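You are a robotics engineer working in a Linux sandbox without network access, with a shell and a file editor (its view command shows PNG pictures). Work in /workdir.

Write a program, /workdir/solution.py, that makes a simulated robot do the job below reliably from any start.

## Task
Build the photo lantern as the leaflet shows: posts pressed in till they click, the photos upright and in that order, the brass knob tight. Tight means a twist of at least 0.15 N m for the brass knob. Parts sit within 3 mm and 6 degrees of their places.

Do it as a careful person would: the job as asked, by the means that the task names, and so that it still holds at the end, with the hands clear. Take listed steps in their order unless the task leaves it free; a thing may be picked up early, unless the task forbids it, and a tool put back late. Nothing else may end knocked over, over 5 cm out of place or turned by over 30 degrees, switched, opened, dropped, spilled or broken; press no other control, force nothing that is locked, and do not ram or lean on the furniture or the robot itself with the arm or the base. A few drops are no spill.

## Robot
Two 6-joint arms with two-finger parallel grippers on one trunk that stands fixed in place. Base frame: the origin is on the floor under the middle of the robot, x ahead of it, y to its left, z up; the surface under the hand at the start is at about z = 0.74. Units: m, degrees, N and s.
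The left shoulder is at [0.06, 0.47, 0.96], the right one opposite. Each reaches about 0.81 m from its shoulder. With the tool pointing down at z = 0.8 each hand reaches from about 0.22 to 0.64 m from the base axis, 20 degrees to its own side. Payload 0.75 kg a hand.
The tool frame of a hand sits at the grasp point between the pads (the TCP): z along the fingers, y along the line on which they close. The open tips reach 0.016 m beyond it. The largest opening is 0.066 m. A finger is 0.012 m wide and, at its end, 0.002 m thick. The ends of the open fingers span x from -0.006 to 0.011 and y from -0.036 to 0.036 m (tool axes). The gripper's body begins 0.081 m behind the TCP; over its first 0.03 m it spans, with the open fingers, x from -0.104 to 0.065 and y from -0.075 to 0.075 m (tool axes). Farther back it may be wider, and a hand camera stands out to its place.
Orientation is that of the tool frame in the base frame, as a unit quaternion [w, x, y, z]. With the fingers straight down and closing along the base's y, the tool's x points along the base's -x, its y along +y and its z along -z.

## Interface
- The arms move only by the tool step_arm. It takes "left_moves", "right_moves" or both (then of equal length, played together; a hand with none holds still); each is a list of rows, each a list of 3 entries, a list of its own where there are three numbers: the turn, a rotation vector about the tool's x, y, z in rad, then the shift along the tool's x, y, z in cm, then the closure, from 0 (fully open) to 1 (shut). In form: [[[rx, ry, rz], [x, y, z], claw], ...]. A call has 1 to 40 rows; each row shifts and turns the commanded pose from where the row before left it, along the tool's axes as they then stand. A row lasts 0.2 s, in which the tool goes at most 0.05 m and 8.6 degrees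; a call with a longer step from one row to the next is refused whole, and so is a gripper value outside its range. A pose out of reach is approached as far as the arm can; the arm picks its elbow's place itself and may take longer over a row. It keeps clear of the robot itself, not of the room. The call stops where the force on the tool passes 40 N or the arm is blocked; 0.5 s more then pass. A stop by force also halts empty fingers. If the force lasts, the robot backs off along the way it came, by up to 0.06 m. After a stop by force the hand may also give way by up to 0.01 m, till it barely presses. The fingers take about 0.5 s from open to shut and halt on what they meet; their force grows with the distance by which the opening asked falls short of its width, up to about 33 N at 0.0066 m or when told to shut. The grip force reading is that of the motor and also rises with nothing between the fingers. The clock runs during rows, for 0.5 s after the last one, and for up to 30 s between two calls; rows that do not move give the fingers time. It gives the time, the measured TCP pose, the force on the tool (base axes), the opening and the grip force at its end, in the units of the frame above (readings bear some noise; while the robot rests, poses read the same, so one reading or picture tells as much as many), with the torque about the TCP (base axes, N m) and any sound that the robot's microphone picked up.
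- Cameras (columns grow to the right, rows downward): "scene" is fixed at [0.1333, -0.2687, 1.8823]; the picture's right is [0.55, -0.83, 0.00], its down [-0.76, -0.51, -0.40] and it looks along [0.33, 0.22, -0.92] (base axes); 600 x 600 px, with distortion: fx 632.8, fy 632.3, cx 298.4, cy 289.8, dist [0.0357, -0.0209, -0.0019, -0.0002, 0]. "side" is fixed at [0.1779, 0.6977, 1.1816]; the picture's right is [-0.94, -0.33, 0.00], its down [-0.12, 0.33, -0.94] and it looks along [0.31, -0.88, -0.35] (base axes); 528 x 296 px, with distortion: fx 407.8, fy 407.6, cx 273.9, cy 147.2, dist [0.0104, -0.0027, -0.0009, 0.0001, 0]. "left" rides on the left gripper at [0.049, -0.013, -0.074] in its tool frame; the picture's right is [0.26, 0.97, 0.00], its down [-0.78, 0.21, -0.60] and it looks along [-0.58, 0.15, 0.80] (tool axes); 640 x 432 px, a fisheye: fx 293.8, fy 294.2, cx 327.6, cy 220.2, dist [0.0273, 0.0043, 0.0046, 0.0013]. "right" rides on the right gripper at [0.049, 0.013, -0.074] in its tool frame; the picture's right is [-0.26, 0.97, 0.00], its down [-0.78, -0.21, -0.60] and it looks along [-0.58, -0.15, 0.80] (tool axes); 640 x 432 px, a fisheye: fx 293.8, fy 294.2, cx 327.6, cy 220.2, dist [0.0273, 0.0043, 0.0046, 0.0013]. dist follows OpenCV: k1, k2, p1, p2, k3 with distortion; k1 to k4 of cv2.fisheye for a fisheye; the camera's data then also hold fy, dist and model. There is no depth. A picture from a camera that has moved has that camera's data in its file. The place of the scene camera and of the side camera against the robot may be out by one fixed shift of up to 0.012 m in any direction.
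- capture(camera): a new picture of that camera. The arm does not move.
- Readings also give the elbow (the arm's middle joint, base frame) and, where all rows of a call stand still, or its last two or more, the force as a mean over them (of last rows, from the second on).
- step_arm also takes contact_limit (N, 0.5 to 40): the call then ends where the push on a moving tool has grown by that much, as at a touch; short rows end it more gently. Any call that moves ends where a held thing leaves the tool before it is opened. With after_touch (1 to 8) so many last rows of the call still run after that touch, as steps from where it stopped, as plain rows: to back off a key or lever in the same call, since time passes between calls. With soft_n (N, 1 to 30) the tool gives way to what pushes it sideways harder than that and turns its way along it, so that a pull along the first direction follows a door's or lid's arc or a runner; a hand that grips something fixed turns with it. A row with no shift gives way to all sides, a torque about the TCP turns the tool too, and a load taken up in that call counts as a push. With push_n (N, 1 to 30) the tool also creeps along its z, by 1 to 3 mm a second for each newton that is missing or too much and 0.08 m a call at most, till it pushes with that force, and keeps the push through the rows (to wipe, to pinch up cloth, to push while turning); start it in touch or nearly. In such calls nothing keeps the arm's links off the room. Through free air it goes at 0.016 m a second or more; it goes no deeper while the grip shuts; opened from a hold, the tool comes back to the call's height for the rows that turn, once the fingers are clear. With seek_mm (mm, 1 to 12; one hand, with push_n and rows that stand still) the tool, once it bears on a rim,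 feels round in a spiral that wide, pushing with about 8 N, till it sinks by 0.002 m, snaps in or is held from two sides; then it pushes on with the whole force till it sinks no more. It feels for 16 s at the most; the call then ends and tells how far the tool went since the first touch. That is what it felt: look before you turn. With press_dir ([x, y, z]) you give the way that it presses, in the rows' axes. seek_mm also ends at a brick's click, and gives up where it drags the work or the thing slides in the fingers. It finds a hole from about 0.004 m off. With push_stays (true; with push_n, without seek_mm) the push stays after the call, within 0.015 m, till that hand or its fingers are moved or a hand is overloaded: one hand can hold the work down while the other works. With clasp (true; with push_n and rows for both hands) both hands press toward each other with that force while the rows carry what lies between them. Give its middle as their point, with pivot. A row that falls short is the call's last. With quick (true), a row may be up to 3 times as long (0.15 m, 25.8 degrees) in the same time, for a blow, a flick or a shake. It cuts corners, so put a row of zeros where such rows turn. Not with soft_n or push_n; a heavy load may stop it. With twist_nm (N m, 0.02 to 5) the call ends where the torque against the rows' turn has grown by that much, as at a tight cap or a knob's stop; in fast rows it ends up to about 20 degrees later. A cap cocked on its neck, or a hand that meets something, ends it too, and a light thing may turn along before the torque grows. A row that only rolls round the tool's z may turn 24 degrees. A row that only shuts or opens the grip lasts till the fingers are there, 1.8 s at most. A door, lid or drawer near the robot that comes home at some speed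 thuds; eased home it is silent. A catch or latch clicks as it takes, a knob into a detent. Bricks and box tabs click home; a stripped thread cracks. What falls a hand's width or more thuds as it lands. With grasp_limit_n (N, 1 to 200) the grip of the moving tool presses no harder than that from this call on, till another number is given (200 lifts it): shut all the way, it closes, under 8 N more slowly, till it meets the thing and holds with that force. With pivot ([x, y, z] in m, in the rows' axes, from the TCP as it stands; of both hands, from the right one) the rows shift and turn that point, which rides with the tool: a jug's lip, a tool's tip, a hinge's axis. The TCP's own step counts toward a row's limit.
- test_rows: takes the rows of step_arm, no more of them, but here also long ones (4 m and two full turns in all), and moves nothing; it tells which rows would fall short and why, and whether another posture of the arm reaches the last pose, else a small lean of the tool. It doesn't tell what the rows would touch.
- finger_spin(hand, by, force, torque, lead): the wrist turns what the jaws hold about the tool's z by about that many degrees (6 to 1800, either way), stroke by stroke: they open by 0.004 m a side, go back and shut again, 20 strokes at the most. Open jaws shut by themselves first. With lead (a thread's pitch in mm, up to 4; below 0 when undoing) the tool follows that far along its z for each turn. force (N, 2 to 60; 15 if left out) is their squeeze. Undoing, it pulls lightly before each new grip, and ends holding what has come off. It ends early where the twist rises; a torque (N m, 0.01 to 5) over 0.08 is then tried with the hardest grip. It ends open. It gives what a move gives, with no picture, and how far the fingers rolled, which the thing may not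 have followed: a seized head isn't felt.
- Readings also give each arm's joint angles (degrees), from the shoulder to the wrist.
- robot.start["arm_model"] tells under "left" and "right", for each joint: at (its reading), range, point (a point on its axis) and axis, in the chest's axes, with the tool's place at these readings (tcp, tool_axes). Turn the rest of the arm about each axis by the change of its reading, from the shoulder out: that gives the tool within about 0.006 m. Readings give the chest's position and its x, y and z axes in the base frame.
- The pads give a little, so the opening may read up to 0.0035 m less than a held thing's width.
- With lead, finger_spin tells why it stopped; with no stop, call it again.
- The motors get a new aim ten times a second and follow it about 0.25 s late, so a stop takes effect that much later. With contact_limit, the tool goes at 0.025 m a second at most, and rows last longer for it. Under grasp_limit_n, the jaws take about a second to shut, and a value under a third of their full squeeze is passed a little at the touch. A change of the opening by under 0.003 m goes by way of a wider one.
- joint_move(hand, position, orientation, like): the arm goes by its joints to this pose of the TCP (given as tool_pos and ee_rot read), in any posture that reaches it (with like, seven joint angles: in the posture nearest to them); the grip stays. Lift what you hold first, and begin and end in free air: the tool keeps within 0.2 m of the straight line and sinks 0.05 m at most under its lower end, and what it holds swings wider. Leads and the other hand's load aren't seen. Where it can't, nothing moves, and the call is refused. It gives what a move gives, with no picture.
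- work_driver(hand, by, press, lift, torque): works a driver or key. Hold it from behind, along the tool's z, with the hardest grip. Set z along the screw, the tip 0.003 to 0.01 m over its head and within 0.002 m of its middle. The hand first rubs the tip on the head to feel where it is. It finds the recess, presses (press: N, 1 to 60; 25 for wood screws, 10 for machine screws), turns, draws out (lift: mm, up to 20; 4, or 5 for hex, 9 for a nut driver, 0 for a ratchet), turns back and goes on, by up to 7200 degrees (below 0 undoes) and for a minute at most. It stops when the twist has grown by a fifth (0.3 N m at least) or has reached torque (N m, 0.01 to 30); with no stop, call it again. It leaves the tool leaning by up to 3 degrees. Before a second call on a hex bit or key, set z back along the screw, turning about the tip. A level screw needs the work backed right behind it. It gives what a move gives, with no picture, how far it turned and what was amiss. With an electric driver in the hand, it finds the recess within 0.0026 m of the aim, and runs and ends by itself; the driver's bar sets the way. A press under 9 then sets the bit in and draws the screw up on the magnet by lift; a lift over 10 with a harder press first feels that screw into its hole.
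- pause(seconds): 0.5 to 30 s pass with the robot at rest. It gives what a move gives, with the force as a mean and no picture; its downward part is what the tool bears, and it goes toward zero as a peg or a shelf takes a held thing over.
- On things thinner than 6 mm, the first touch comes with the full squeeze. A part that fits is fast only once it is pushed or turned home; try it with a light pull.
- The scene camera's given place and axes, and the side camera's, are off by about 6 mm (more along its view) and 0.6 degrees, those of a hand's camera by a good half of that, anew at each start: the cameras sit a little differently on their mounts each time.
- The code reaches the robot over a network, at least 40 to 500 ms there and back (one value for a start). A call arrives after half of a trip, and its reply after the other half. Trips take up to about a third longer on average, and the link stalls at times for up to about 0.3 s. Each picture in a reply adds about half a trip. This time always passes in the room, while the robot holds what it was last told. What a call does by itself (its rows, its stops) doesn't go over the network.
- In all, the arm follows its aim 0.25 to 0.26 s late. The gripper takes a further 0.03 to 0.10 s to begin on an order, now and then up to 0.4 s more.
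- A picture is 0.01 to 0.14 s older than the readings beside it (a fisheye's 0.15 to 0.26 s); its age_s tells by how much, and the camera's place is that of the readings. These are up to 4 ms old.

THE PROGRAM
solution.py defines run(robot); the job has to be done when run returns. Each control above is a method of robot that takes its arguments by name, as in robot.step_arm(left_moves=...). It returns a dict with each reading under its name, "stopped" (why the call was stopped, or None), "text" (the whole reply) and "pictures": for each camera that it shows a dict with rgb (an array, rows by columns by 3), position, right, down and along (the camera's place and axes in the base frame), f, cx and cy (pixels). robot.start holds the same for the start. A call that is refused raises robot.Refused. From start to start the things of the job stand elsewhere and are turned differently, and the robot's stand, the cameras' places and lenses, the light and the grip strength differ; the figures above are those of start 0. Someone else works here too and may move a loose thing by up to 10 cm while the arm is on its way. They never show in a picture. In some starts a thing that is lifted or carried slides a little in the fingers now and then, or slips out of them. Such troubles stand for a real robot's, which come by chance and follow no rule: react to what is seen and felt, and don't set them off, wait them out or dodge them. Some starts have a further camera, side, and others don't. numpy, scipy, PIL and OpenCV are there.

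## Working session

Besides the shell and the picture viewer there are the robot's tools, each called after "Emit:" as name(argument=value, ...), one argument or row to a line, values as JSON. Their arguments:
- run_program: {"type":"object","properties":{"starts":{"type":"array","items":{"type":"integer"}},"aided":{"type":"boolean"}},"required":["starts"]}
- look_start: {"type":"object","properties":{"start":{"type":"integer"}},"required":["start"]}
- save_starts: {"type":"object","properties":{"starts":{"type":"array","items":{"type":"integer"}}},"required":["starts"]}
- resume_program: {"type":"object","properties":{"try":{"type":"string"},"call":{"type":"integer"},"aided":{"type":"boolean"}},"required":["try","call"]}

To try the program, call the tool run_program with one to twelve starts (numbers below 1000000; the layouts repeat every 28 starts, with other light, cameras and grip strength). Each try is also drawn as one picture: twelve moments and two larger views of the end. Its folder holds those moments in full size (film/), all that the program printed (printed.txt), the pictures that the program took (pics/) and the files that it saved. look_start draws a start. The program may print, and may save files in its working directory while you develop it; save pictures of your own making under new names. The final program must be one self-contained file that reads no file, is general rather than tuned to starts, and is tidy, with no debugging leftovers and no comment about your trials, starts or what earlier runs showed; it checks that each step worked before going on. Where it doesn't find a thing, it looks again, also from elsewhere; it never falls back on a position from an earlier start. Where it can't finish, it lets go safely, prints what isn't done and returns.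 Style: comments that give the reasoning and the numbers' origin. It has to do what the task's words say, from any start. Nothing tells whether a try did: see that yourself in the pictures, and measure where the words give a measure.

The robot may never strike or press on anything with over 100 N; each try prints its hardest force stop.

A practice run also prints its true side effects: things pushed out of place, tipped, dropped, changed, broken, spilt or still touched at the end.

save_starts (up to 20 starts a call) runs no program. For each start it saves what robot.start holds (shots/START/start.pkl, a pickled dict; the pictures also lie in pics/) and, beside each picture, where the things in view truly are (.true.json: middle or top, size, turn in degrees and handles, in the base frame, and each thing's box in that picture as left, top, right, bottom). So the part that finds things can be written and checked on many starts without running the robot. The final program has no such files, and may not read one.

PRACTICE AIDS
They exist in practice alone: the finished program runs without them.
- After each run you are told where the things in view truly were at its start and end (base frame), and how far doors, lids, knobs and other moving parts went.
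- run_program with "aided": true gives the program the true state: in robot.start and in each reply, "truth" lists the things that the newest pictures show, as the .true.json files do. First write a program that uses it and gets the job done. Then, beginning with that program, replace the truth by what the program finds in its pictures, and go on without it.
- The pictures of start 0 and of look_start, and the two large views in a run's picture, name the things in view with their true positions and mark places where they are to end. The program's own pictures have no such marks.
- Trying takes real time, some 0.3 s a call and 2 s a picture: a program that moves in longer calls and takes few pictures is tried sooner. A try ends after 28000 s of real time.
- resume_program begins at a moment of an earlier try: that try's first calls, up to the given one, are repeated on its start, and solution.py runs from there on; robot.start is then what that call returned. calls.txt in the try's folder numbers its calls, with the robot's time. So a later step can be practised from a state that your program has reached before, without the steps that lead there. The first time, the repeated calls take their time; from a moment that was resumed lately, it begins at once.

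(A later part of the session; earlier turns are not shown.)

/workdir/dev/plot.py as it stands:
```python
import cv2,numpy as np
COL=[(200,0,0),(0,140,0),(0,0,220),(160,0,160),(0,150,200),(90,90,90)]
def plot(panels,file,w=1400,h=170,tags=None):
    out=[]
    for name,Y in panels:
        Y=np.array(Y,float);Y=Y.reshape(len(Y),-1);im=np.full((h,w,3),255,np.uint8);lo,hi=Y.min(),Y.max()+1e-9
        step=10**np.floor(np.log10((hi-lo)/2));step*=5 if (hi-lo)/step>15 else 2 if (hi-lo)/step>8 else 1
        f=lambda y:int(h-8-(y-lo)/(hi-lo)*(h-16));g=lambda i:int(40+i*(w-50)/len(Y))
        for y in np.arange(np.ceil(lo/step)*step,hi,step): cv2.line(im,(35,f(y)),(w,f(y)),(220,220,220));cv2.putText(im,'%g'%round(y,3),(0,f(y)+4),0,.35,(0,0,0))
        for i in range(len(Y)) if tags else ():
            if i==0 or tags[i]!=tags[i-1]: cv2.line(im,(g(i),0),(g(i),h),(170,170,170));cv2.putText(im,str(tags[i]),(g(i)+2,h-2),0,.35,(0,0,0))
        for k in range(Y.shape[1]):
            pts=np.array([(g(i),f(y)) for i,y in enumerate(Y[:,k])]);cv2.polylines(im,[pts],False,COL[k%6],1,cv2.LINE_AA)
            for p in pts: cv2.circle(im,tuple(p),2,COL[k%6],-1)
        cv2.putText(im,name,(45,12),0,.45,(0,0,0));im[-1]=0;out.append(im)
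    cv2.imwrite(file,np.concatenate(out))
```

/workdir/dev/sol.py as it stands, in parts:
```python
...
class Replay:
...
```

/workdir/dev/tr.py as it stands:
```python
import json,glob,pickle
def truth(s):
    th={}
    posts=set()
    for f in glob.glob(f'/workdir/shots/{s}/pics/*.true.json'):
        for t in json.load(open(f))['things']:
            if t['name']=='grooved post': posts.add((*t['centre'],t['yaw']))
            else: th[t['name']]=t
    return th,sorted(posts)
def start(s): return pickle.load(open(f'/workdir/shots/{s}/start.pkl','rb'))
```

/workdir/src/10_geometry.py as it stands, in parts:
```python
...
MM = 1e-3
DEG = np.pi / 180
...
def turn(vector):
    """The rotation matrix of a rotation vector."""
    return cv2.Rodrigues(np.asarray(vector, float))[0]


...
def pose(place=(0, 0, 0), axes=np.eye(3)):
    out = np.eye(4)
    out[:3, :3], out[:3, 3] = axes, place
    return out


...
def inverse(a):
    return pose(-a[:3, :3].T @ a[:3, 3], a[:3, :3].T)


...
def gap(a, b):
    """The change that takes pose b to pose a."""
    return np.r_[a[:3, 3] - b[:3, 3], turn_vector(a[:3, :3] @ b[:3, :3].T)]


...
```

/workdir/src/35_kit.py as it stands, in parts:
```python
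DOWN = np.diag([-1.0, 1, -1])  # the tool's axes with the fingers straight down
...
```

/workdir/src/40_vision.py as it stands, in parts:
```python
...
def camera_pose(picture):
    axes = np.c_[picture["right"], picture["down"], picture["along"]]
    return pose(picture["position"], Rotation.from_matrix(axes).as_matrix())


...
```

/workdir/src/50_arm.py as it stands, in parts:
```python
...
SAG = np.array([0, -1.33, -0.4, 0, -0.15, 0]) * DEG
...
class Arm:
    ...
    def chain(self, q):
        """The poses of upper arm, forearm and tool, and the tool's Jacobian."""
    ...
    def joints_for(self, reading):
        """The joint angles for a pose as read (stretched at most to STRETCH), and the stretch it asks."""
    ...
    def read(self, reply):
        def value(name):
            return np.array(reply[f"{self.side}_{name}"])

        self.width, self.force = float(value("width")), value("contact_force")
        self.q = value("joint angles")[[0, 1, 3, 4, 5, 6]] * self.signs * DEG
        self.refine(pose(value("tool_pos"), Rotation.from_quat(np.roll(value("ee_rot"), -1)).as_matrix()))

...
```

Emit:
run_program(
  starts=[3,35,4,26],
  aided=true,
)

```text
start 3: the program ran to its end; ended at 164 s after 110 calls; force stops 0; side effects: none; picture: runs/008_start3/film.png
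truly, at the start (base frame, m): weighted lantern base middle [0.51, -0.035, 0.764], turned -90.0 degrees; flameless votive middle [0.599, -0.429, 0.773], turned 64.0 degrees; spring photo middle [0.492, 0.115, 0.799], turned -90.0 degrees; summer photo middle [0.607, 0.24, 0.799], turned -90.0 degrees; autumn photo middle [0.492, 0.24, 0.799], turned -90.0 degrees; winter photo middle [0.607, 0.115, 0.799], turned -90.0 degrees; roof deck middle [0.343, 0.126, 0.78], turned -4.0 degrees; pitched roof middle [0.404, -0.354, 0.766], turned 90.0 degrees; roof cowl middle [0.502, -0.172, 0.755], turned -78.0 degrees; grooved post middle [0.605, -0.16, 0.812], turned -90.0 degrees; grooved post middle [0.605, -0.22, 0.812], turned -90.0 degrees; grooved post middle [0.605, -0.28, 0.812], turned -90.0 degrees; grooved post middle [0.605, -0.34, 0.812], turned -90.0 degrees; brass knob middle [0.313, -0.081, 0.759], turned -10.0 degrees; lantern project board middle [0.47, -0.035, 0.751], turned -90.0 degrees; yellow baby t-shirt middle [0.553, -0.928, 0.765], its own corners (two of the hem, then the upper outer ends) [[0.509, -0.907, 0.746], [0.541, -0.911, 0.747], [0.491, -0.898, 0.748], [0.584, -0.982, 0.746]], the middle of its top edge [0.561, -0.859, 0.747], 28% lying open
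truly, at the end (base frame, m): weighted lantern base middle [0.413, -0.037, 0.764], turned -80.0 degrees; flameless votive middle [0.599, -0.429, 0.773], turned 64.0 degrees; spring photo middle [0.492, 0.115, 0.799], turned -90.0 degrees; summer photo middle [0.607, 0.24, 0.799], turned -90.0 degrees; autumn photo middle [0.492, 0.24, 0.799], turned -90.0 degrees; winter photo middle [0.607, 0.115, 0.799], turned -90.0 degrees; roof deck middle [0.343, 0.126, 0.78], turned -4.0 degrees; pitched roof middle [0.404, -0.354, 0.766], turned 90.0 degrees; roof cowl middle [0.502, -0.172, 0.755], turned -78.0 degrees; grooved post middle [0.45, 0.015, 0.828], turned -81.0 degrees; grooved post middle [0.465, -0.074, 0.828], turned -81.0 degrees; grooved post middle [0.605, -0.28, 0.812], turned -90.0 degrees; grooved post middle [0.605, -0.34, 0.812], turned -90.0 degrees; brass knob middle [0.313, -0.081, 0.759], turned -10.0 degrees
8 -1.2] 
  #67 t103 look r 0.51 [ 0.4  0.4 -0.2] [ 0.1 -0.  -0. ] boa:0.39/905 0.2s
released [ 0.3  0.6 -0.4] [-0.1  0.3  0.7] lead [ 0.2 -1.1  0.6 -0.1  0.   0.2] [ 3.3  5.8 -0.9] 
post 0.10512509346418447 right 25
travel right 0.04 0 0.0 15 [0.01 0.01]
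  #69 t107 look r 0.68 [0.7 0.3 1.5] [ 0.   0.1 -0.1]  0.1s
  #72 t111 look r 0.71 [ 0.8 -0.3 -0.1] [-0.  -0.  -0.2]  0.2s
settled True
width 0.0192
  #80 t121 look r 0.72 [ 0.5  0.2 -0. ] [ 0. -0. -0.] pos:0.72/282 1.2s
travel right 0.04 0 0.0 13 [0.02 0.01]
  #82 t126 look r 0.56 [ 0.8 -0.2 -1. ] [ 0.  -0.  -0.1] pos:0.67/283 1.0s
before look [-0.  -0.1 14.8] [-0.4 -0.4  0.3] lead [ 0.1  0.8  0.5  0.1 -0.   0.1] [ 0.2 -0.5  1.4] 
  #85 t131 look r 0.55 [ 0.5  0.3 -0.3] [ 0.1  0.  -0.1] pos:0.67/284 1.0s
after look [ 0.6  0.1 14.5] [-0.3 -0.4  0.2] lead [ 0.2  0.7  0.6  0.1 -0.   0.1] [ 0.2 -0.5  1.4] 
False
settled [-0.2 -0.8 14.1] [ 0.2  0.2 -0.4] lead [-0.1 -0.8  0.2  0.   0.1 -0.1] [ 3.7  5.6 -1.5] 
down [ 0.7 -0.1 13.6] [ 0.3 -0.1  0.1] lead [ 0.1  1.   0.3 -0.2 -0.1  0.2] [0.7 1.1 0. ] []
down [ 0.2  0.7 12.7] [ 0.1 -0.1  0.2] lead [ 0.1  1.  -0.5 -0.2  0.2  0.2] [-3.9 -4.6 -0.5] []
down [ 0.8  1.3 12. ] [ 0.  -0.3  0.3] lead [-0.1  1.   0.5  0.  -0.2  0.2] [-1.3  0.5  6.6] []
down [0.2 0.4 6.3] [ 0.3  0.  -0.2] lead [-0.1  0.8  0.2  0.2  0.3 -0.2] [0.9 0.2 2. ] []
down [-0.3 -0.2  2. ] [-0.2 -0.  -0.3] lead [-0.   0.8  0.5  0.1 -0.3 -0.2] [-0.6 -1.3  3.8] []
down [0.7 0.5 0.9] [-0.1 -0.3 -0. ] lead [-0.1  1.   0.5  0.2 -0.3 -0.2] [-4.1 -2.4 14.2] ['heard: snap']
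down [1.4 0.8 0.9] [ 0.1 -0.4  0.1] lead [-0.1  1.   0.5  0.2 -0.2 -0.2] [-5.  -2.9 14.7] []
press 2 [1.  1.  0.7] [ 0.2 -0.4  0.3] lead [-0.1  1.9  0.8  0.2  0.2 -0. ] [-2.8 -1.3 19.9] []
press 4 [1.  0.9 0.7] [ 0.1 -0.3  0.2] lead [ 0.1  2.6  0.5 -0.   0.6  0.4] [-5.1 -4.5 17.5] []
press 6 [0.9 0.9 0.7] [ 0.3 -0.5  0.3] lead [0.1 1.6 1.5 0.2 0.7 0.2] [ 5.4  6.9 16.8] []
press 9 [-0.8  0.1 -4.6] [-0.1 -0.2  0.4] lead [ 0.   4.4  1.1  0.5  1.6 -0.2] [ 3.3  4.5 24.3] []
press 0 [-1.7 -0.7 -3.4] [-0.1  0.3  0.2] lead [-0.1 -1.2 -0.7 -0.4  0.2  0.2] [-4.8 -2.1 -7.7] []
  #106 t153 look r 0.53 [0.6 0.5 0. ] [ 0. -0. -0.] pos:0.66/289 1.0s
seen [-0.4  0.1  2.2] [-0.5 -0.2  0.7] lead [ 0.  -1.4 -0.5 -0.4  0.2  0.2] [-4.8 -2.1 -7.7] 
  #109 t159 look r 0.55 [ 0.9  0.7 -0.3] [ 0.1 -0.1 -0.1]  0.2s
released [-0.2  0.2  1.5] [-0.2 -0.2  0.4] lead [ 0.2 -1.2  0.4 -0.1  0.3 -0. ] [ 3.5  4.8 -1.1] 
travel right None 0 0.0 16 [0.01 0.03]
real 310 cpu 20

start 35: the program ran to its end; ended at 116 s after 74 calls; force stops 0; side effects: none; picture: runs/008_start35/film.png
truly, at the start (base frame, m): weighted lantern base middle [0.41, 0.006, 0.764], turned -175.0 degrees; flameless votive middle [0.362, -0.152, 0.782], turned -175.0 degrees; spring photo middle [0.442, 0.165, 0.799], turned -90.0 degrees; summer photo middle [0.557, 0.29, 0.799], turned -90.0 degrees; autumn photo middle [0.442, 0.29, 0.799], turned -90.0 degrees; winter photo middle [0.557, 0.165, 0.799], turned -90.0 degrees; roof deck middle [0.339, 0.253, 0.78], turned -151.0 degrees; pitched roof middle [0.349, -0.313, 0.766], turned -112.0 degrees; roof cowl middle [0.279, -0.188, 0.755], turned -28.0 degrees; grooved post middle [0.555, -0.11, 0.812], turned -90.0 degrees; grooved post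 middle [0.555, -0.17, 0.812], turned -90.0 degrees; grooved post middle [0.555, -0.23, 0.812], turned -90.0 degrees; grooved post middle [0.555, -0.29, 0.812], turned -90.0 degrees; brass knob middle [0.51, -0.38, 0.75], turned -132.0 degrees; yellow baby t-shirt middle [0.503, -0.878, 0.765], its own corners (two of the hem, then the upper outer ends) [[0.459, -0.857, 0.746], [0.491, -0.861, 0.747], [0.441, -0.848, 0.748], [0.534, -0.932, 0.746]], the middle of its top edge [0.511, -0.809, 0.747], 28% lying open; linen basket middle [0.495, -0.87, 0.757], turned -90.0 degrees
truly, at the end (base frame, m): weighted lantern base middle [0.409, 0.008, 0.764], turned -175.0 degrees; flameless votive middle [0.362, -0.152, 0.782], turned -175.0 degrees; spring photo middle [0.442, 0.165, 0.799], turned -90.0 degrees; summer photo middle [0.557, 0.29, 0.799], turned -90.0 degrees; autumn photo middle [0.442, 0.29, 0.799], turned -90.0 degrees; winter photo middle [0.557, 0.165, 0.799], turned -90.0 degrees; roof deck middle [0.339, 0.253, 0.78], turned -151.0 degrees; pitched roof middle [0.349, -0.313, 0.766], turned -112.0 degrees; roof cowl middle [0.279, -0.188, 0.755], turned -29.0 degrees; grooved post middle [0.45, 0.057, 0.828], turned 5.0 degrees; grooved post middle [0.36, 0.048, 0.828], turned 5.0 degrees; grooved post middle [0.555, -0.23, 0.812], turned -90.0 degrees; grooved post middle [0.555, -0.29, 0.812], turned -90.0 degrees; brass knob middle [0.51, -0.38, 0.75], turned -132.0 degrees
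-0. -0.] pos:0.59/287 1.2s
seen [ 0.3  1.8 -0.1] [ 0.2  0.  -0.1] lead [ 0.1  1.  -0.4  0.4  0.3  0. ] [-0.2 -4.1 10.2] 
  #41 t64 look r 0.59 [0.1 1.  0.5] [ 0.  -0.1 -0. ]  0.2s
released [ 0.1  1.9 -0. ] [ 0.7 -0.   0. ] lead [-0.2 -1.1  0.7  0.3 -0.3 -0.3] [ 4.1  4.2 -1.6] 
post 0.10735746600894776 right 25
travel right 0.04 0.08 0.0 23 [0.01 0.01]
  #43 t70 look r 0.73 [0.4 0.3 0.1] [ 0.2 -0.  -0. ] kno:0.38/23 0.1s
  #46 t74 look r 0.77 [ 0.7  0.4 -0. ] [ 0.  -0.1  0. ]  0.2s
settled True
width 0.0191
  #50 t79 look r 0.75 [0.5 0.  0.4] [ 0.1 -0.  -0. ] kno:0.36/15 pos:0.71/302 1.2s
travel right 0.04 0 0.0 20 [0.01 0.01]
  #52 t86 look r 0.59 [ 0.   1.  -0.5] [ 0.   0.  -0.1] pos:0.51/306 1.1s
before look [-0.  -0.9 15.4] [-0.2 -0.1  0.2] lead [-0.1  1.   0.2  0.2 -0.1 -0. ] [1.  1.9 1.4] 
  #54 t89 look r 0.60 [ 0.3  0.1 -0.1] [-0.1 -0.  -0.1] pos:0.50/306 1.1s
after look [ 0.3 -0.9 15.3] [-0.3 -0.2  0.1] lead [-0.1  0.9  0.4  0.1 -0.2 -0. ] [1.  1.9 1.4] 
True
settled [-0.1 -0.2 14.1] [-0.4 -0.3  0.2] lead [ 0.1 -1.   0.5 -0.  -0.2  0. ] [2.5 0.2 0.4] 
down [ 0.1  0.1 11.6] [ 0.2 -0.2  0.4] lead [-0.1  1.   0.3  0.1 -0.1  0.2] [1.5 1.1 2.2] []
down [0.  0.6 7.6] [-0.   0.1 -0.2] lead [ 0.1  0.8 -0.4 -0.2 -0.2 -0.1] [-4.1 -7.1  1.2] []
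down [0.2 0.8 3.7] [ 0.3  0.  -0.1] lead [-0.1  1.   0.2 -0.2  0.2  0. ] [2.1 1.6 2.8] []
down [0.7 0.9 2.7] [ 0.3 -0.1 -0.2] lead [ 0.1  1.   0.4 -0.2 -0.   0.2] [ 1.4 -2.9  6.4] ['heard: snap']
down [0.9 1.4 2.6] [ 0.3 -0.  -0. ] lead [ 0.1  1.  -0.3 -0.2  0.2 -0.1] [ -5.3 -10.9   6. ] []
down [0.8 2.5 2.8] [ 0.5 -0.3 -0.2] lead [ 0.1  1.   0.5 -0.2  0.   0.1] [ 2.6 -1.7 15.2] []
down [0.8 2.1 2.8] [ 0.4 -0.2 -0.1] lead [-0.1  1.   0.5 -0.2  0.3 -0.2] [ 0.5 -4.  12.3] []
press 2 [1.  0.6 2.8] [ 0.3 -0.2 -0.2] lead [-0.1  2.   0.7 -0.3  0.5 -0.3] [ 1.6  1.4 17.9] []
press 4 [0.9 0.7 2.8] [ 0.3 -0.1 -0.1] lead [ 0.2  2.8  0.3 -0.2  0.5 -0.1] [-2.4 -7.9 17.7] []
press 6 [1.  0.7 2.9] [ 0.3 -0.2 -0.2] lead [ 0.2  3.7  0.7 -0.6  0.2  0.1] [-0.8 -5.7 25.8] []
press 0 [0.9 1.2 2.7] [ 0.2 -0.2 -0.2] lead [ 0.2  1.  -0.5  0.3  0.1 -0.4] [-3.5 -9.4  7.3] []
  #70 t105 look r 0.62 [-0.5  0.7 -0.3] [0.1 0.2 0.1] pos:0.60/293 1.2s
seen [0.  0.7 0.1] [-0.4  0.  -0. ] lead [ 0.1  0.9 -0.2  0.4  0.  -0.5] [-3.5 -9.4  7.3] 
  #73 t111 look r 0.58 [0.7 0.  0.7] [-0.   0.1  0.1]  0.2s
released [-0.2  0.6 -0.2] [-0.2  0.1 -0.2] lead [-0.1 -1.1  0.3  0.1 -0.1 -0.2] [ 5.   5.7 -0.2] 
travel right None 0 0.0 18 [0.01 0.03]
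real 212 cpu 19

start 4: the program ran to its end; ended at 118 s after 91 calls; force stops 0; side effects: none; picture: runs/008_start4/film.png
truly, at the start (base frame, m): weighted lantern base middle [0.38, -0.016, 0.764], turned 157.0 degrees; flameless votive middle [0.55, -0.132, 0.782], turned -4.0 degrees; spring photo middle [0.485, 0.162, 0.799], turned -89.0 degrees; summer photo middle [0.598, 0.289, 0.799], turned -89.0 degrees; autumn photo middle [0.483, 0.287, 0.799], turned -89.0 degrees; winter photo middle [0.6, 0.164, 0.799], turned -89.0 degrees; roof deck middle [0.343, 0.175, 0.78], turned -7.0 degrees; pitched roof middle [0.368, -0.2, 0.766], turned -89.0 degrees; roof cowl middle [0.587, -0.016, 0.755], turned -175.0 degrees; grooved post middle [0.602, -0.111, 0.812], turned -89.0 degrees; grooved post middle [0.603, -0.171, 0.812], turned -89.0 degrees; grooved post middle [0.604, -0.231, 0.812], turned -89.0 degrees; grooved post middle [0.605, -0.291, 0.812], turned -89.0 degrees; brass knob middle [0.359, -0.304, 0.759], turned 119.0 degrees; lantern project board middle [0.465, 0.012, 0.751], turned -89.0 degrees; yellow baby t-shirt middle [0.553, -0.878, 0.765], its own corners (two of the hem, then the upper outer ends) [[0.509, -0.857, 0.746], [0.541, -0.861, 0.747], [0.491, -0.848, 0.748], [0.584, -0.932, 0.746]], the middle of its top edge [0.561, -0.809, 0.747], 28% lying open
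truly, at the end (base frame, m): weighted lantern base middle [0.38, -0.017, 0.764], turned 157.0 degrees; flameless votive middle [0.55, -0.132, 0.782], turned -4.0 degrees; spring photo middle [0.485, 0.162, 0.799], turned -89.0 degrees; summer photo middle [0.598, 0.289, 0.799], turned -89.0 degrees; autumn photo middle [0.483, 0.287, 0.799], turned -89.0 degrees; winter photo middle [0.6, 0.164, 0.799], turned -89.0 degrees; roof deck middle [0.343, 0.175, 0.78], turned -7.0 degrees; pitched roof middle [0.368, -0.2, 0.766], turned -89.0 degrees; roof cowl middle [0.587, -0.016, 0.755], turned -175.0 degrees; grooved post middle [0.439, 0.007, 0.828], turned -24.0 degrees; grooved post middle [0.356, 0.042, 0.828], turned -24.0 degrees; grooved post middle [0.604, -0.231, 0.812], turned -89.0 degrees; grooved post middle [0.605, -0.291, 0.812], turned -89.0 degrees; brass knob middle [0.359, -0.304, 0.759], turned 119.0 degrees
.4 -1.9] 
  #50 t66 look r 0.61 [0.2 0.1 0. ] [-0.  -0.1 -0. ] vot:0.39/39 0.2s
released [0.2 0.5 0. ] [ 0.3 -0.   0.4] lead [-0.  -1.   0.5  0.3  0.3 -0.1] [ 3.7  4.5 -1.4] 
post 0.06336866008620638 right 25
travel right None 0 0.0 12 [0.01 0.01]
  #52 t70 look r 0.76 [ 0.5 -0.4  0. ] [-0.1 -0.1 -0. ]  0.1s
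  #54 t72 look r 0.77 [ 0.2 -0.4 -0.3] [-0.1 -0.1 -0. ]  0.2s
settled False
width 0.0193
  #65 t82 look r 0.75 [ 0.4 -0.3 -0.7] [-0.  -0.1 -0. ] pos:0.69/271 1.2s
travel right 0.04 0.08 0.0 18 [0.01 0.01]
  #67 t88 look r 0.65 [0.4 0.6 1.7] [ 0.1 -0.1 -0.1] pos:0.63/271 1.1s
before look [-0.8 -0.2 16.9] [-0.1 -0.1 -0.4] lead [-0.1  1.   0.4  0.2 -0.2 -0.2] [0.1 0.4 0.8] 
  #69 t92 look r 0.65 [ 0.3  0.1 -0.2] [-0.1 -0.1  0.1] pos:0.60/269 1.1s
after look [-0.3 -0.4 16.6] [-0.2 -0.2 -0.4] lead [-0.1  1.   0.5  0.3 -0.3 -0.2] [0.1 0.4 0.8] 
True
settled [ 0.  -0.2 14.3] [-0.3  0.2 -0. ] lead [ 0.1 -1.  -0.4 -0.2 -0.3  0.1] [ 0.1 -2.6 -2.3] 
down [ 0.   0.3 10.5] [-0.1 -0.2 -0. ] lead [-0.  -1.   0.5  0.2 -0.2 -0.2] [ 2.8  5.1 -0.9] []
down [-0.1  0.1  6.5] [-0.  -0.2  0.6] lead [-0.1  1.   0.3  0.1  0.   0.2] [1.  1.6 1.3] []
down [0.1 0.  3.2] [ 0.  -0.1  0.2] lead [-0.1  1.   0.4 -0.2 -0.1  0.2] [0.7 1.8 2.1] []
down [-0.2  0.2  1.8] [ 0.2  0.3 -0.4] lead [-0.   1.   0.5 -0.1 -0.3  0.1] [0.1 0.5 3.8] []
down [-0.2  0.9  0.5] [ 0.3  0.1 -0.3] lead [ 0.1  1.   0.4 -0.2 -0.2 -0.2] [-0.1 -1.4  7.7] ['heard: snap']
down [0.1 0.8 0.4] [ 0.2 -0.1 -0.3] lead [ 0.1  1.   0.4 -0.  -0.3 -0.2] [-2.4 -4.   9.6] []
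down [0.4 0.9 0.4] [ 0.3 -0.1 -0.2] lead [-0.1  1.   0.4  0.2 -0.2 -0.2] [-2.9 -5.9 10.1] []
press 2 [0.7 1.5 0.2] [ 0.4 -0.2 -0.1] lead [-0.1  1.8  0.9  0.1  0.2  0. ] [-2.9 -4.  19.1] []
press 4 [0.3 1.  0.4] [ 0.5 -0.3 -0.2] lead [ 0.1  0.9  1.1 -0.2  1.3  0.2] [ 6.8 11.4 12.9] []
press 6 [0.  1.1 0. ] [ 0.4  0.  -0.1] lead [-0.1  3.6  1.  -0.2  1.2  0.6] [-3.  -3.6 21.7] []
press 9 [-0.   0.4 -0.4] [ 0.2 -0.1 -0.1] lead [ 0.1  2.8  1.8 -0.3  1.5  0.3] [ 5.7  9.4 25.8] []
press 0 [-0.5 -0.6  0.3] [-0.  -0.1  0.2] lead [-0.1 -0.9 -0.6 -0.4  0.   0.8] [-3.1 -1.5 -4.1] []
  #87 t108 look r 0.66 [ 0.2  0.5 -0.7] [-0.  0.  0.] pos:0.61/264 1.2s
seen [-0.3  0.2  0.2] [-0.1  0.1 -0.1] lead [-0.1 -1.  -0.5 -0.3 -0.   0.8] [-3.1 -1.5 -4.1] 
  #90 t114 look r 0.62 [ 0.2  0.  -0.3] [-0. -0. -0.] vot:0.36/19 0.2s
released [-0.2  0.5  0.3] [ 0.4 -0.2 -0.4] lead [-0.1 -1.   0.2  0.1  0.1  0.1] [ 1.1  3.6 -2.6] 
travel right None 0 0.0 18 [0.01 0.03]
real 221 cpu 19

start 26: the program ran to its end; ended at 77 s after 52 calls; force stops 0; side effects: none; picture: runs/008_start26/film.png
truly, at the start (base frame, m): weighted lantern base middle [0.416, -0.012, 0.764], turned -88.0 degrees; flameless votive middle [0.302, 0.072, 0.782], turned -180.0 degrees; spring photo middle [0.442, 0.165, 0.799], turned -90.0 degrees; summer photo middle [0.557, 0.29, 0.799], turned -90.0 degrees; autumn photo middle [0.442, 0.29, 0.799], turned -90.0 degrees; winter photo middle [0.557, 0.165, 0.799], turned -90.0 degrees; roof deck middle [0.343, 0.308, 0.78], turned 52.0 degrees; pitched roof middle [0.425, -0.158, 0.766], turned -119.0 degrees; roof cowl middle [0.351, -0.301, 0.755], turned 41.0 degrees; grooved post middle [0.555, -0.11, 0.812], turned -90.0 degrees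; grooved post middle [0.555, -0.17, 0.812], turned -90.0 degrees; grooved post middle [0.555, -0.23, 0.812], turned -90.0 degrees; grooved post middle [0.555, -0.29, 0.812], turned -90.0 degrees; brass knob middle [0.669, -0.252, 0.75], turned 99.0 degrees; yellow baby t-shirt middle [0.503, -0.878, 0.765], its own corners (two of the hem, then the upper outer ends) [[0.459, -0.857, 0.746], [0.491, -0.861, 0.747], [0.441, -0.848, 0.748], [0.534, -0.932, 0.746]], the middle of its top edge [0.511, -0.809, 0.747], 28% lying open; lantern project board middle [0.42, 0.015, 0.751], turned -90.0 degrees
truly, at the end (base frame, m): weighted lantern base middle [0.414, -0.012, 0.764], turned -88.0 degrees; flameless votive middle [0.302, 0.072, 0.782], turned -180.0 degrees; spring photo middle [0.442, 0.165, 0.799], turned -90.0 degrees; summer photo middle [0.557, 0.29, 0.799], turned -90.0 degrees; autumn photo middle [0.442, 0.29, 0.799], turned -90.0 degrees; winter photo middle [0.557, 0.165, 0.799], turned -90.0 degrees; roof deck middle [0.343, 0.308, 0.78], turned 52.0 degrees; pitched roof middle [0.425, -0.158, 0.766], turned -119.0 degrees; roof cowl middle [0.351, -0.301, 0.755], turned 41.0 degrees; grooved post middle [0.457, 0.034, 0.828], turned 1.0 degrees; grooved post middle [0.555, -0.17, 0.812], turned -90.0 degrees; grooved post middle [0.555, -0.23, 0.812], turned -90.0 degrees; grooved post middle [0.555, -0.29, 0.812], turned -90.0 degrees; brass knob middle [0.669, -0.252, 0.75], turned 99.0 degrees; lantern project board middle [0.42, 0.015, 0.751], turned -90.0 degrees; lantern leaflet middle [0.713, 0.12, 0.873], turned -90.0 degrees
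t 0.04 0 0.0 19 [0.01 0.01]
  #21 t41 look r 0.63 [ 1.5 -1.5 -0.4] [-0.3  0.3  0.2] pos:0.65/280 1.4s
before look [-2.6 -1.2 14.7] [-0.1  0.1 -0.1] lead [-0.1  0.9 -0.5  0.1  0.  -0.1] [-5.8 -6.1 -0.7] 
  #31 t53 look r 0.61 [-0.2  0.6 -0.2] [0.1 0.1 0.1] pos:0.62/277 1.1s
after look [-2.9 -0.3 14.5] [ 0.1  0.2 -0. ] lead [-0.1  0.9 -0.5 -0.1  0.1  0. ] [-5.8 -6.1 -0.7] 
False
settled [ 0.3  1.  15.5] [ 0.4 -0.   0.1] lead [-0.1  0.9  0.5 -0.2 -0.1  0.2] [1.1 0.6 1. ] 
down [ 0.1 -0.4 11. ] [ 0.1 -0.1  0. ] lead [ 0.1  1.  -0.1 -0.2  0.2  0.2] [3.6 3.9 2.8] []
down [ 0.4 -0.2  9.2] [-0.2 -0.2 -0.3] lead [ 0.   1.  -0.5  0.2 -0.1 -0.2] [-3.6 -4.7  0.2] []
down [ 0.3 -0.2  5.6] [-0.1 -0.2 -0.2] lead [-0.1  1.   0.3  0.2 -0.  -0.2] [1.1 1.4 2. ] []
down [ 0.4 -0.2  1.3] [ 0.1  0.1 -0.2] lead [-0.1  0.9  0.3  0.1 -0.  -0.2] [0.  0.  2.4] []
down [0.7 0.7 0.2] [ 0.3 -0.  -0.1] lead [ 0.1  1.   0.5  0.  -0.2 -0.2] [ 3.  -0.6  8.4] ['heard: snap']
down [0.8 0.9 0.2] [ 0.4  0.  -0.1] lead [ 0.1  1.   0.5 -0.2 -0.3 -0.2] [ 3.2  0.1 11.3] []
down [0.8 1.1 0.1] [ 0.4 -0.  -0.1] lead [ 0.1  1.   0.5 -0.2 -0.2  0.2] [-1.4 -3.4 12.8] []
press 2 [ 1.1  1.1 -0. ] [ 0.4 -0.3 -0.4] lead [ 0.   2.2  0.5 -0.2  0.5  0.1] [ 5.6  2.4 17.7] []
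press 4 [ 0.7  1.1 -0.1] [ 0.5 -0.  -0.2] lead [-0.1  3.   0.2 -0.3  0.9 -0.1] [-2.1 -3.5 16.6] []
press 6 [ 0.4  0.9 -0.6] [ 0.5  0.1 -0.1] lead [ 0.2  3.8  0.8 -1.   1.   0.4] [ 2.8  0.7 21.1] []
press 9 [ -2.7 -12.4 -29.9] [-2.3  1.2 -0.1] lead [ 0.3  3.   1.1 -0.1  1.2  0.3] [11.   8.3 18.2] []
press 12 [ -3.7 -14.1 -32.8] [-2.3  1.6 -0.4] lead [ 0.5  2.3  1.2 -0.3  1.7  0.4] [13.5 10.4 13.2] []
Traceback (most recent call last):
  File "solution.py", line 1313, in run
    _run(Spy(robot))
    ~~~~^^^^^^^^^^^^
  File "solution.py", line 1223, in run
    Builder(robot).build()
    ~~~~~~~~~~~~~~~~~~~~^^
  File "solution.py", line 1218, in build
    self.seat_post(post, corner)
    ~~~~~~~~~~~~~~^^^^^^^^^^^^^^
  File "solution.py", line 1182, in seat_post
    state("press %d" % force, arm.play([q], rest=2, free=False, extra=jacobian.T @ wrench / np.array([80, 80, 80, 40, 40, 40])))
                              ~~~~~~~~^^^^^^^^^^^^^^^^^^^^^^^^^^^^^^^^^^^^^^^^^^^^^^^^^^^^^^^^^^^^^^^^^^^^^^^^^^^^^^^^^^^^^^^^^
  File "solution.py", line 935, in play
    raise Trouble(reply["stopped"] or "out of reach")
<run_path>.Trouble: stopped in row 3 (right hand): the held thing left the tool; the commanded pose is now the measured one

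real 141 cpu 12
```

```bash
cd /workdir; cat runs/008_start3/printed.txt | cut -c1-220 | sed 's/  */ /g'
```

```text
travel right None 0 0.0 14 [0.03 0.03]
travel left None 0 0.0 14 [0.03 0.03]
 #3 t10 look r 0.49 [ 0.6 0.4 -1.4] [-1.4 -0.8 0.4] 1.5s
 #4 t10 look l 0.54 [0.7 0.2 1.6] [-0. -0.4 1.3] 1.5s
base 0.3560631143242589 right 20
travel right None 0 0.0 17 [0.03 0.03]
 #6 t18 look r 0.54 [-1.5 -1. -1.2] [-0. 0. 0.] 1.5s
 #9 t23 look r 0.61 [ 0.5 -0.1 -0.2] [-0. 0.1 -0. ] 0.2s
settled False
width 0.039
[ 0. -0. 0. 0. 0. -0.01] [ 9.3 4.2 -0.5] [ 0.45 -2.5 0.51 -0.53 -0.72 0.01]
 #21 t39 look r 0.53 [ 1.1 -0.3 -1.3] [-0.1 -0. -0.1] bas:0.61/218 1.1s
 #24 t46 look r 0.55 [0.1 0.4 0. ] [-0. -0.1 -0. ] pos:0.38/29 0.2s
[ 0. -0. -0. 0.01 0. -0.01]
post 0.13601311378961242 right 25
travel right 0 0 0.0 12 [0.03 0.01]
 #26 t50 look r 0.67 [0.2 0.8 1.1] [ 0.1 0.1 -0.2] 0.2s
 #29 t54 look r 0.70 [ 0.9 -0.2 -0.3] [ 0. -0.1 -0. ] 0.2s
settled True
width 0.0192
 #33 t59 look r 0.69 [ 0.5 0.3 -0.1] [ 0.1 0. -0.1] pos:0.70/271 1.2s
travel right 0.04 0 0.0 14 [0.01 0.01]
 #35 t64 look r 0.55 [ 0.7 -0.4 -1.7] [-0. 0. -0.1] boa:0.39/855 pos:0.68/271 1.1s
before look [-0.4 -0.6 16.3] [-0.1 -0.3 0.1] lead [ 0.1 -0.9 -0.5 0.1 0.2 -0.1] [ 1.3 1.4 -1.6] 
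 #43 t74 look r 0.53 [ 0.5 0.2 -0.6] [ 0.1 -0.1 -0. ] boa:0.38/824 pos:0.64/271 1.1s
after look [ 0.4 -0.2 15.7] [ 0. -0.4 0.1] lead [ 0.2 -1. -0.3 0.1 0.2 -0.1] [ 1.3 1.4 -1.6] 
False
settled [ 1.1 1. 17.8] [ 0.3 -0.5 -0. ] lead [-0.1 1. -0.5 -0.1 -0.1 -0.2] [-2.7 -3.8 0.1] 
down [-0.9 0.4 13.5] [0.1 0.2 0. ] lead [-0.1 1. -0.5 -0. 0.3 -0.2] [-3. -4.3 -0.9] []
down [-1.1 0.3 10.1] [ 0. 0.1 -0.1] lead [ 0.1 1. 0.4 -0.2 -0.3 0. ] [1.3 2.3 1.9] []
down [-1. 0.1 5.8] [-0. 0.1 0.1] lead [-0.1 1. 0.2 -0.2 -0. 0.2] [0.3 2.4 0.5] []
down [-0.6 0.4 1.8] [ 0.1 -0. -0.3] lead [-0.1 1. 0.4 -0.1 -0.2 -0.2] [-0.4 3. 2.2] []
down [-0.6 0.5 0.6] [-0. -0.1 -0.2] lead [-0.1 1. 0.5 0.1 -0.3 -0.2] [-3.8 -4.6 4.4] ['heard: snap']
down [-0.4 0.6 0.5] [-0.1 -0.1 -0.1] lead [-0.1 1. 0.5 0.2 -0.3 -0.2] [-1.3 2.1 10. ] []
down [-0.2 1.1 0.4] [ 0.1 -0.1 -0.1] lead [-0.1 1. 0.5 0.2 -0.3 -0.2] [-3.7 0. 14.6] []
press 2 [0.3 1.8 0.1] [ 0.6 -0.3 0.3] lead [-0. 2.6 -0.4 0.3 1.3 -0.2] [-1.9 3. 18.2] []
press 4 [ 0.3 1.3 -0. ] [ 0.3 -0.3 0.1] lead [ 0.2 3.1 -0.3 0.1 1.3 0.2] [-6.4 -4.8 17.1] []
press 6 [-0. 1. -0.] [ 0.2 -0.2 0.3] lead [0.2 4. 0.3 0.7 1.3 0. ] [-4.5 -3.9 21.4] []
press 9 [-1.4 -0.2 -6.6] [-0.3 -0.1 0.2] lead [0. 4.7 1. 0.8 1.6 0.1] [ 2.1 6.7 26.1] []
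press 0 [-1.9 0.6 -6.9] [0.4 0.4 0.4] lead [ 0.1 -0.9 -2. -0.4 1.8 0.1] [ 3.8 9.8 -1.2] []
 #64 t97 look r 0.47 [ 0.7 0. -0.1] [ 0. -0.1 -0.1] boa:0.36/750 pos:0.49/274 1.2s
seen [ 0.3 0.3 -2. ] [-0.1 -0.3 0.6] lead [ 0.1 -1. -1.8 -0.4 1.8 0.1] [ 3.8 9.8 -1.2] 
 #67 t103 look r 0.51 [ 0.4 0.4 -0.2] [ 0.1 -0. -0. ] boa:0.39/905 0.2s
released [ 0.3 0.6 -0.4] [-0.1 0.3 0.7] lead [ 0.2 -1.1 0.6 -0.1 0. 0.2] [ 3.3 5.8 -0.9] 
post 0.10512509346418447 right 25
travel right 0.04 0 0.0 15 [0.01 0.01]
 #69 t107 look r 0.68 [0.7 0.3 1.5] [ 0. 0.1 -0.1] 0.1s
 #72 t111 look r 0.71 [ 0.8 -0.3 -0.1] [-0. -0. -0.2] 0.2s
settled True
width 0.0192
 #80 t121 look r 0.72 [ 0.5 0.2 -0. ] [ 0. -0. -0.] pos:0.72/282 1.2s
travel right 0.04 0 0.0 13 [0.02 0.01]
 #82 t126 look r 0.56 [ 0.8 -0.2 -1. ] [ 0. -0. -0.1] pos:0.67/283 1.0s
before look [-0. -0.1 14.8] [-0.4 -0.4 0.3] lead [ 0.1 0.8 0.5 0.1 -0. 0.1] [ 0.2 -0.5 1.4] 
 #85 t131 look r 0.55 [ 0.5 0.3 -0.3] [ 0.1 0. -0.1] pos:0.67/284 1.0s
after look [ 0.6 0.1 14.5] [-0.3 -0.4 0.2] lead [ 0.2 0.7 0.6 0.1 -0. 0.1] [ 0.2 -0.5 1.4] 
False
settled [-0.2 -0.8 14.1] [ 0.2 0.2 -0.4] lead [-0.1 -0.8 0.2 0. 0.1 -0.1] [ 3.7 5.6 -1.5] 
down [ 0.7 -0.1 13.6] [ 0.3 -0.1 0.1] lead [ 0.1 1. 0.3 -0.2 -0.1 0.2] [0.7 1.1 0. ] []
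down [ 0.2 0.7 12.7] [ 0.1 -0.1 0.2] lead [ 0.1 1. -0.5 -0.2 0.2 0.2] [-3.9 -4.6 -0.5] []
down [ 0.8 1.3 12. ] [ 0. -0.3 0.3] lead [-0.1 1. 0.5 0. -0.2 0.2] [-1.3 0.5 6.6] []
down [0.2 0.4 6.3] [ 0.3 0. -0.2] lead [-0.1 0.8 0.2 0.2 0.3 -0.2] [0.9 0.2 2. ] []
down [-0.3 -0.2 2. ] [-0.2 -0. -0.3] lead [-0. 0.8 0.5 0.1 -0.3 -0.2] [-0.6 -1.3 3.8] []
down [0.7 0.5 0.9] [-0.1 -0.3 -0. ] lead [-0.1 1. 0.5 0.2 -0.3 -0.2] [-4.1 -2.4 14.2] ['heard: snap']
down [1.4 0.8 0.9] [ 0.1 -0.4 0.1] lead [-0.1 1. 0.5 0.2 -0.2 -0.2] [-5. -2.9 14.7] []
press 2 [1. 1. 0.7] [ 0.2 -0.4 0.3] lead [-0.1 1.9 0.8 0.2 0.2 -0. ] [-2.8 -1.3 19.9] []
press 4 [1. 0.9 0.7] [ 0.1 -0.3 0.2] lead [ 0.1 2.6 0.5 -0. 0.6 0.4] [-5.1 -4.5 17.5] []
press 6 [0.9 0.9 0.7] [ 0.3 -0.5 0.3] lead [0.1 1.6 1.5 0.2 0.7 0.2] [ 5.4 6.9 16.8] []
press 9 [-0.8 0.1 -4.6] [-0.1 -0.2 0.4] lead [ 0. 4.4 1.1 0.5 1.6 -0.2] [ 3.3 4.5 24.3] []
press 0 [-1.7 -0.7 -3.4] [-0.1 0.3 0.2] lead [-0.1 -1.2 -0.7 -0.4 0.2 0.2] [-4.8 -2.1 -7.7] []
 #106 t153 look r 0.53 [0.6 0.5 0. ] [ 0. -0. -0.] pos:0.66/289 1.0s
seen [-0.4 0.1 2.2] [-0.5 -0.2 0.7] lead [ 0. -1.4 -0.5 -0.4 0.2 0.2] [-4.8 -2.1 -7.7] 
 #109 t159 look r 0.55 [ 0.9 0.7 -0.3] [ 0.1 -0.1 -0.1] 0.2s
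released [-0.2 0.2 1.5] [-0.2 -0.2 0.4] lead [ 0.2 -1.2 0.4 -0.1 0.3 -0. ] [ 3.5 4.8 -1.1] 
travel right None 0 0.0 16 [0.01 0.03]
real 310 cpu 20
```

```bash
cd /workdir && cat > dev/an1.py <<'E'
from sol import *
from plot import plot
def series(run,side='right'):
    r=Replay(run);a=Arm(r,side);aim=a.chain(a.q+SAG)[2];aim[:3,:3]=DOWN;out=[];mo=[]
    for n,c in sorted(r.calls.items()):
        if c[1]=='capture':
            if side in c[4]: mo.append(gap(inverse(a.reading)@camera_pose(c[4][side]),a.stated_mount)/([MM]*3+[DEG]*3))
            continue
        rows=c[2].get(side+'_moves',[])
        for v,p,cl in rows: aim=aim@pose(np.array(p)/100,turn(v))
        a.read(c[3])
        if rows: out.append((n,len(rows),a.joints_for(aim)[0]/DEG,a.q/DEG,a.force))
    return out,np.array(mo)
if __name__=='__main__':
  for run,lo,hi in (('008_start26',22,40),('008_start3',36,52)):
    o,mo=series(run);print(run,'mount gap',np.median(mo,0),mo.std(0))
    for a,b in zip(o,o[1:]):
        if lo<=b[0]<=hi: print(b[0],b[1],' | '.join('%5.2f %5.2f %5.2f'%((b[2]-a[2])[j],(b[3]-a[3])[j],(b[2]-b[3])[j]) for j in (0,1,2,4)))
E
export OMP_NUM_THREADS=1; python3 dev/an1.py
```

```text
008_start26 mount gap [-0.27 -0.03  0.39 -0.07 -0.04 -0.03] [0.33 0.23 0.17 0.05 0.09 0.04]
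22 6  0.26  0.26  0.23 | -2.03 -0.12 -3.06 |  2.71  3.54  0.43 | -3.08 -3.59 -0.67
23 1  0.00 -0.01  0.25 | -0.01 -0.05 -3.01 | -0.55 -0.19  0.07 | -0.01  0.10 -0.77
24 1 -0.34  0.00 -0.09 | -0.01 -0.03 -2.99 | -0.10 -0.07  0.05 |  0.00 -0.38 -0.39
25 1 -0.12 -0.07 -0.15 | -0.30 -0.29 -3.00 |  1.37  1.02  0.40 |  0.01 -0.12 -0.26
26 1  0.01 -0.10 -0.05 | -0.01 -0.17 -2.85 | -0.83 -0.25 -0.19 | -0.00  0.06 -0.32
27 1  0.27  0.04  0.18 |  1.96 -0.04 -0.85 | -0.31 -0.20 -0.30 | -0.01  0.06 -0.38
28 1  0.08  0.06  0.21 |  0.16  0.04 -0.72 |  0.00 -0.01 -0.29 | -0.00 -0.29 -0.10
29 1 -0.01  0.13  0.06 |  0.01 -0.01 -0.70 |  1.25  0.56  0.40 |  0.00  0.00 -0.09
30 1 -0.21  0.00 -0.15 | -0.01  0.05 -0.76 | -1.00 -0.14 -0.46 |  0.00  0.26 -0.35
32 1 -0.15 -0.24 -0.06 |  0.36  0.36 -0.75 | -0.47 -0.55 -0.39 |  0.00  0.05 -0.39
33 1  0.27  0.00  0.21 | -0.00  0.03 -0.78 | -0.11 -0.11 -0.39 | -0.00 -0.11 -0.29
34 1  0.08  0.11  0.18 |  0.01  0.08 -0.86 |  1.04  0.17  0.48 |  0.00  0.04 -0.33
35 1  0.03 -0.01  0.22 | -2.03 -0.02 -2.87 |  0.00  0.06  0.43 |  0.00 -0.05 -0.28
36 1  0.00  0.01  0.21 | -0.19 -0.05 -3.01 |  0.00  0.05  0.38 |  0.00 -0.00 -0.27
37 1  0.06 -0.02  0.28 | -0.11 -0.01 -3.10 | -0.93 -0.72  0.17 | -0.00  0.42 -0.70
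38 1 -0.03  0.07  0.18 |  2.18 -0.03 -0.89 |  0.47  0.10  0.55 |  0.01 -0.22 -0.48
39 1 -0.31 -0.08 -0.05 |  0.00  0.09 -0.98 |  0.34  0.12  0.76 |  0.00  0.01 -0.48
40 1  0.33  0.02  0.26 |  0.28  0.03 -0.74 |  0.11  0.73  0.15 | -0.31 -0.61 -0.18
008_start3 mount gap [-0.55  0.22  0.51  0.08  0.05  0.08] [0.22 0.14 0.23 0.05 0.04 0.04]
36 6 -0.03  0.04  0.23 |  1.03  0.93 -0.32 |  1.07  1.47  0.17 | -1.37 -1.50 -0.37
37 1  0.22  0.13  0.33 | -0.00  0.44 -0.77 | -0.51 -0.83  0.50 | -0.01  0.32 -0.70
38 1 -0.23  0.06  0.04 | -1.76  0.01 -2.54 |  0.01 -0.09  0.60 |  0.00  0.02 -0.72
39 1 -0.07 -0.06  0.02 | -0.28 -0.14 -2.68 |  0.63  0.71  0.52 |  0.01 -0.52 -0.19
40 1 -0.05  0.00 -0.03 | -0.37 -0.09 -2.96 | -0.00  0.13  0.39 |  0.00 -0.00 -0.18
41 1 -0.05 -0.12  0.03 | -0.37 -0.41 -2.93 | -0.00  0.07  0.32 |  0.00  0.15 -0.33
42 1  0.27  0.04  0.27 |  0.00 -0.06 -2.87 | -0.43  0.02 -0.13 | -0.01 -0.05 -0.29
44 1 -0.03  0.03  0.20 |  2.15 -0.06 -0.67 | -0.01 -0.42  0.28 |  0.00  0.23 -0.52
45 1 -0.29 -0.15  0.07 |  0.49  0.36 -0.54 | -0.56 -0.41  0.12 | -0.01  0.07 -0.60
46 1  0.28  0.05  0.30 |  0.20  0.16 -0.50 |  0.89  0.52  0.49 |  0.01 -0.40 -0.19
47 1  0.21  0.11  0.40 | -2.22 -0.09 -2.63 |  0.51  0.09  0.91 |  0.00  0.15 -0.33
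48 1  0.12  0.11  0.41 | -0.01 -0.02 -2.62 | -1.10 -0.17 -0.03 | -0.01 -0.04 -0.31
49 1 -0.42 -0.11  0.11 |  0.00 -0.19 -2.43 |  0.98  0.71  0.24 |  0.01 -0.39  0.09
50 1 -0.05 -0.08  0.13 | -0.00 -0.06 -2.37 | -0.57 -0.39  0.07 | -0.00  0.70 -0.62
51 1 -0.03 -0.01  0.11 |  2.10  0.09 -0.35 | -0.74 -0.60 -0.07 | -0.02 -0.13 -0.51
52 1 -0.12 -0.11  0.10 |  0.38  0.39 -0.37 | -0.28 -0.11 -0.24 |  0.72  0.12  0.09
```

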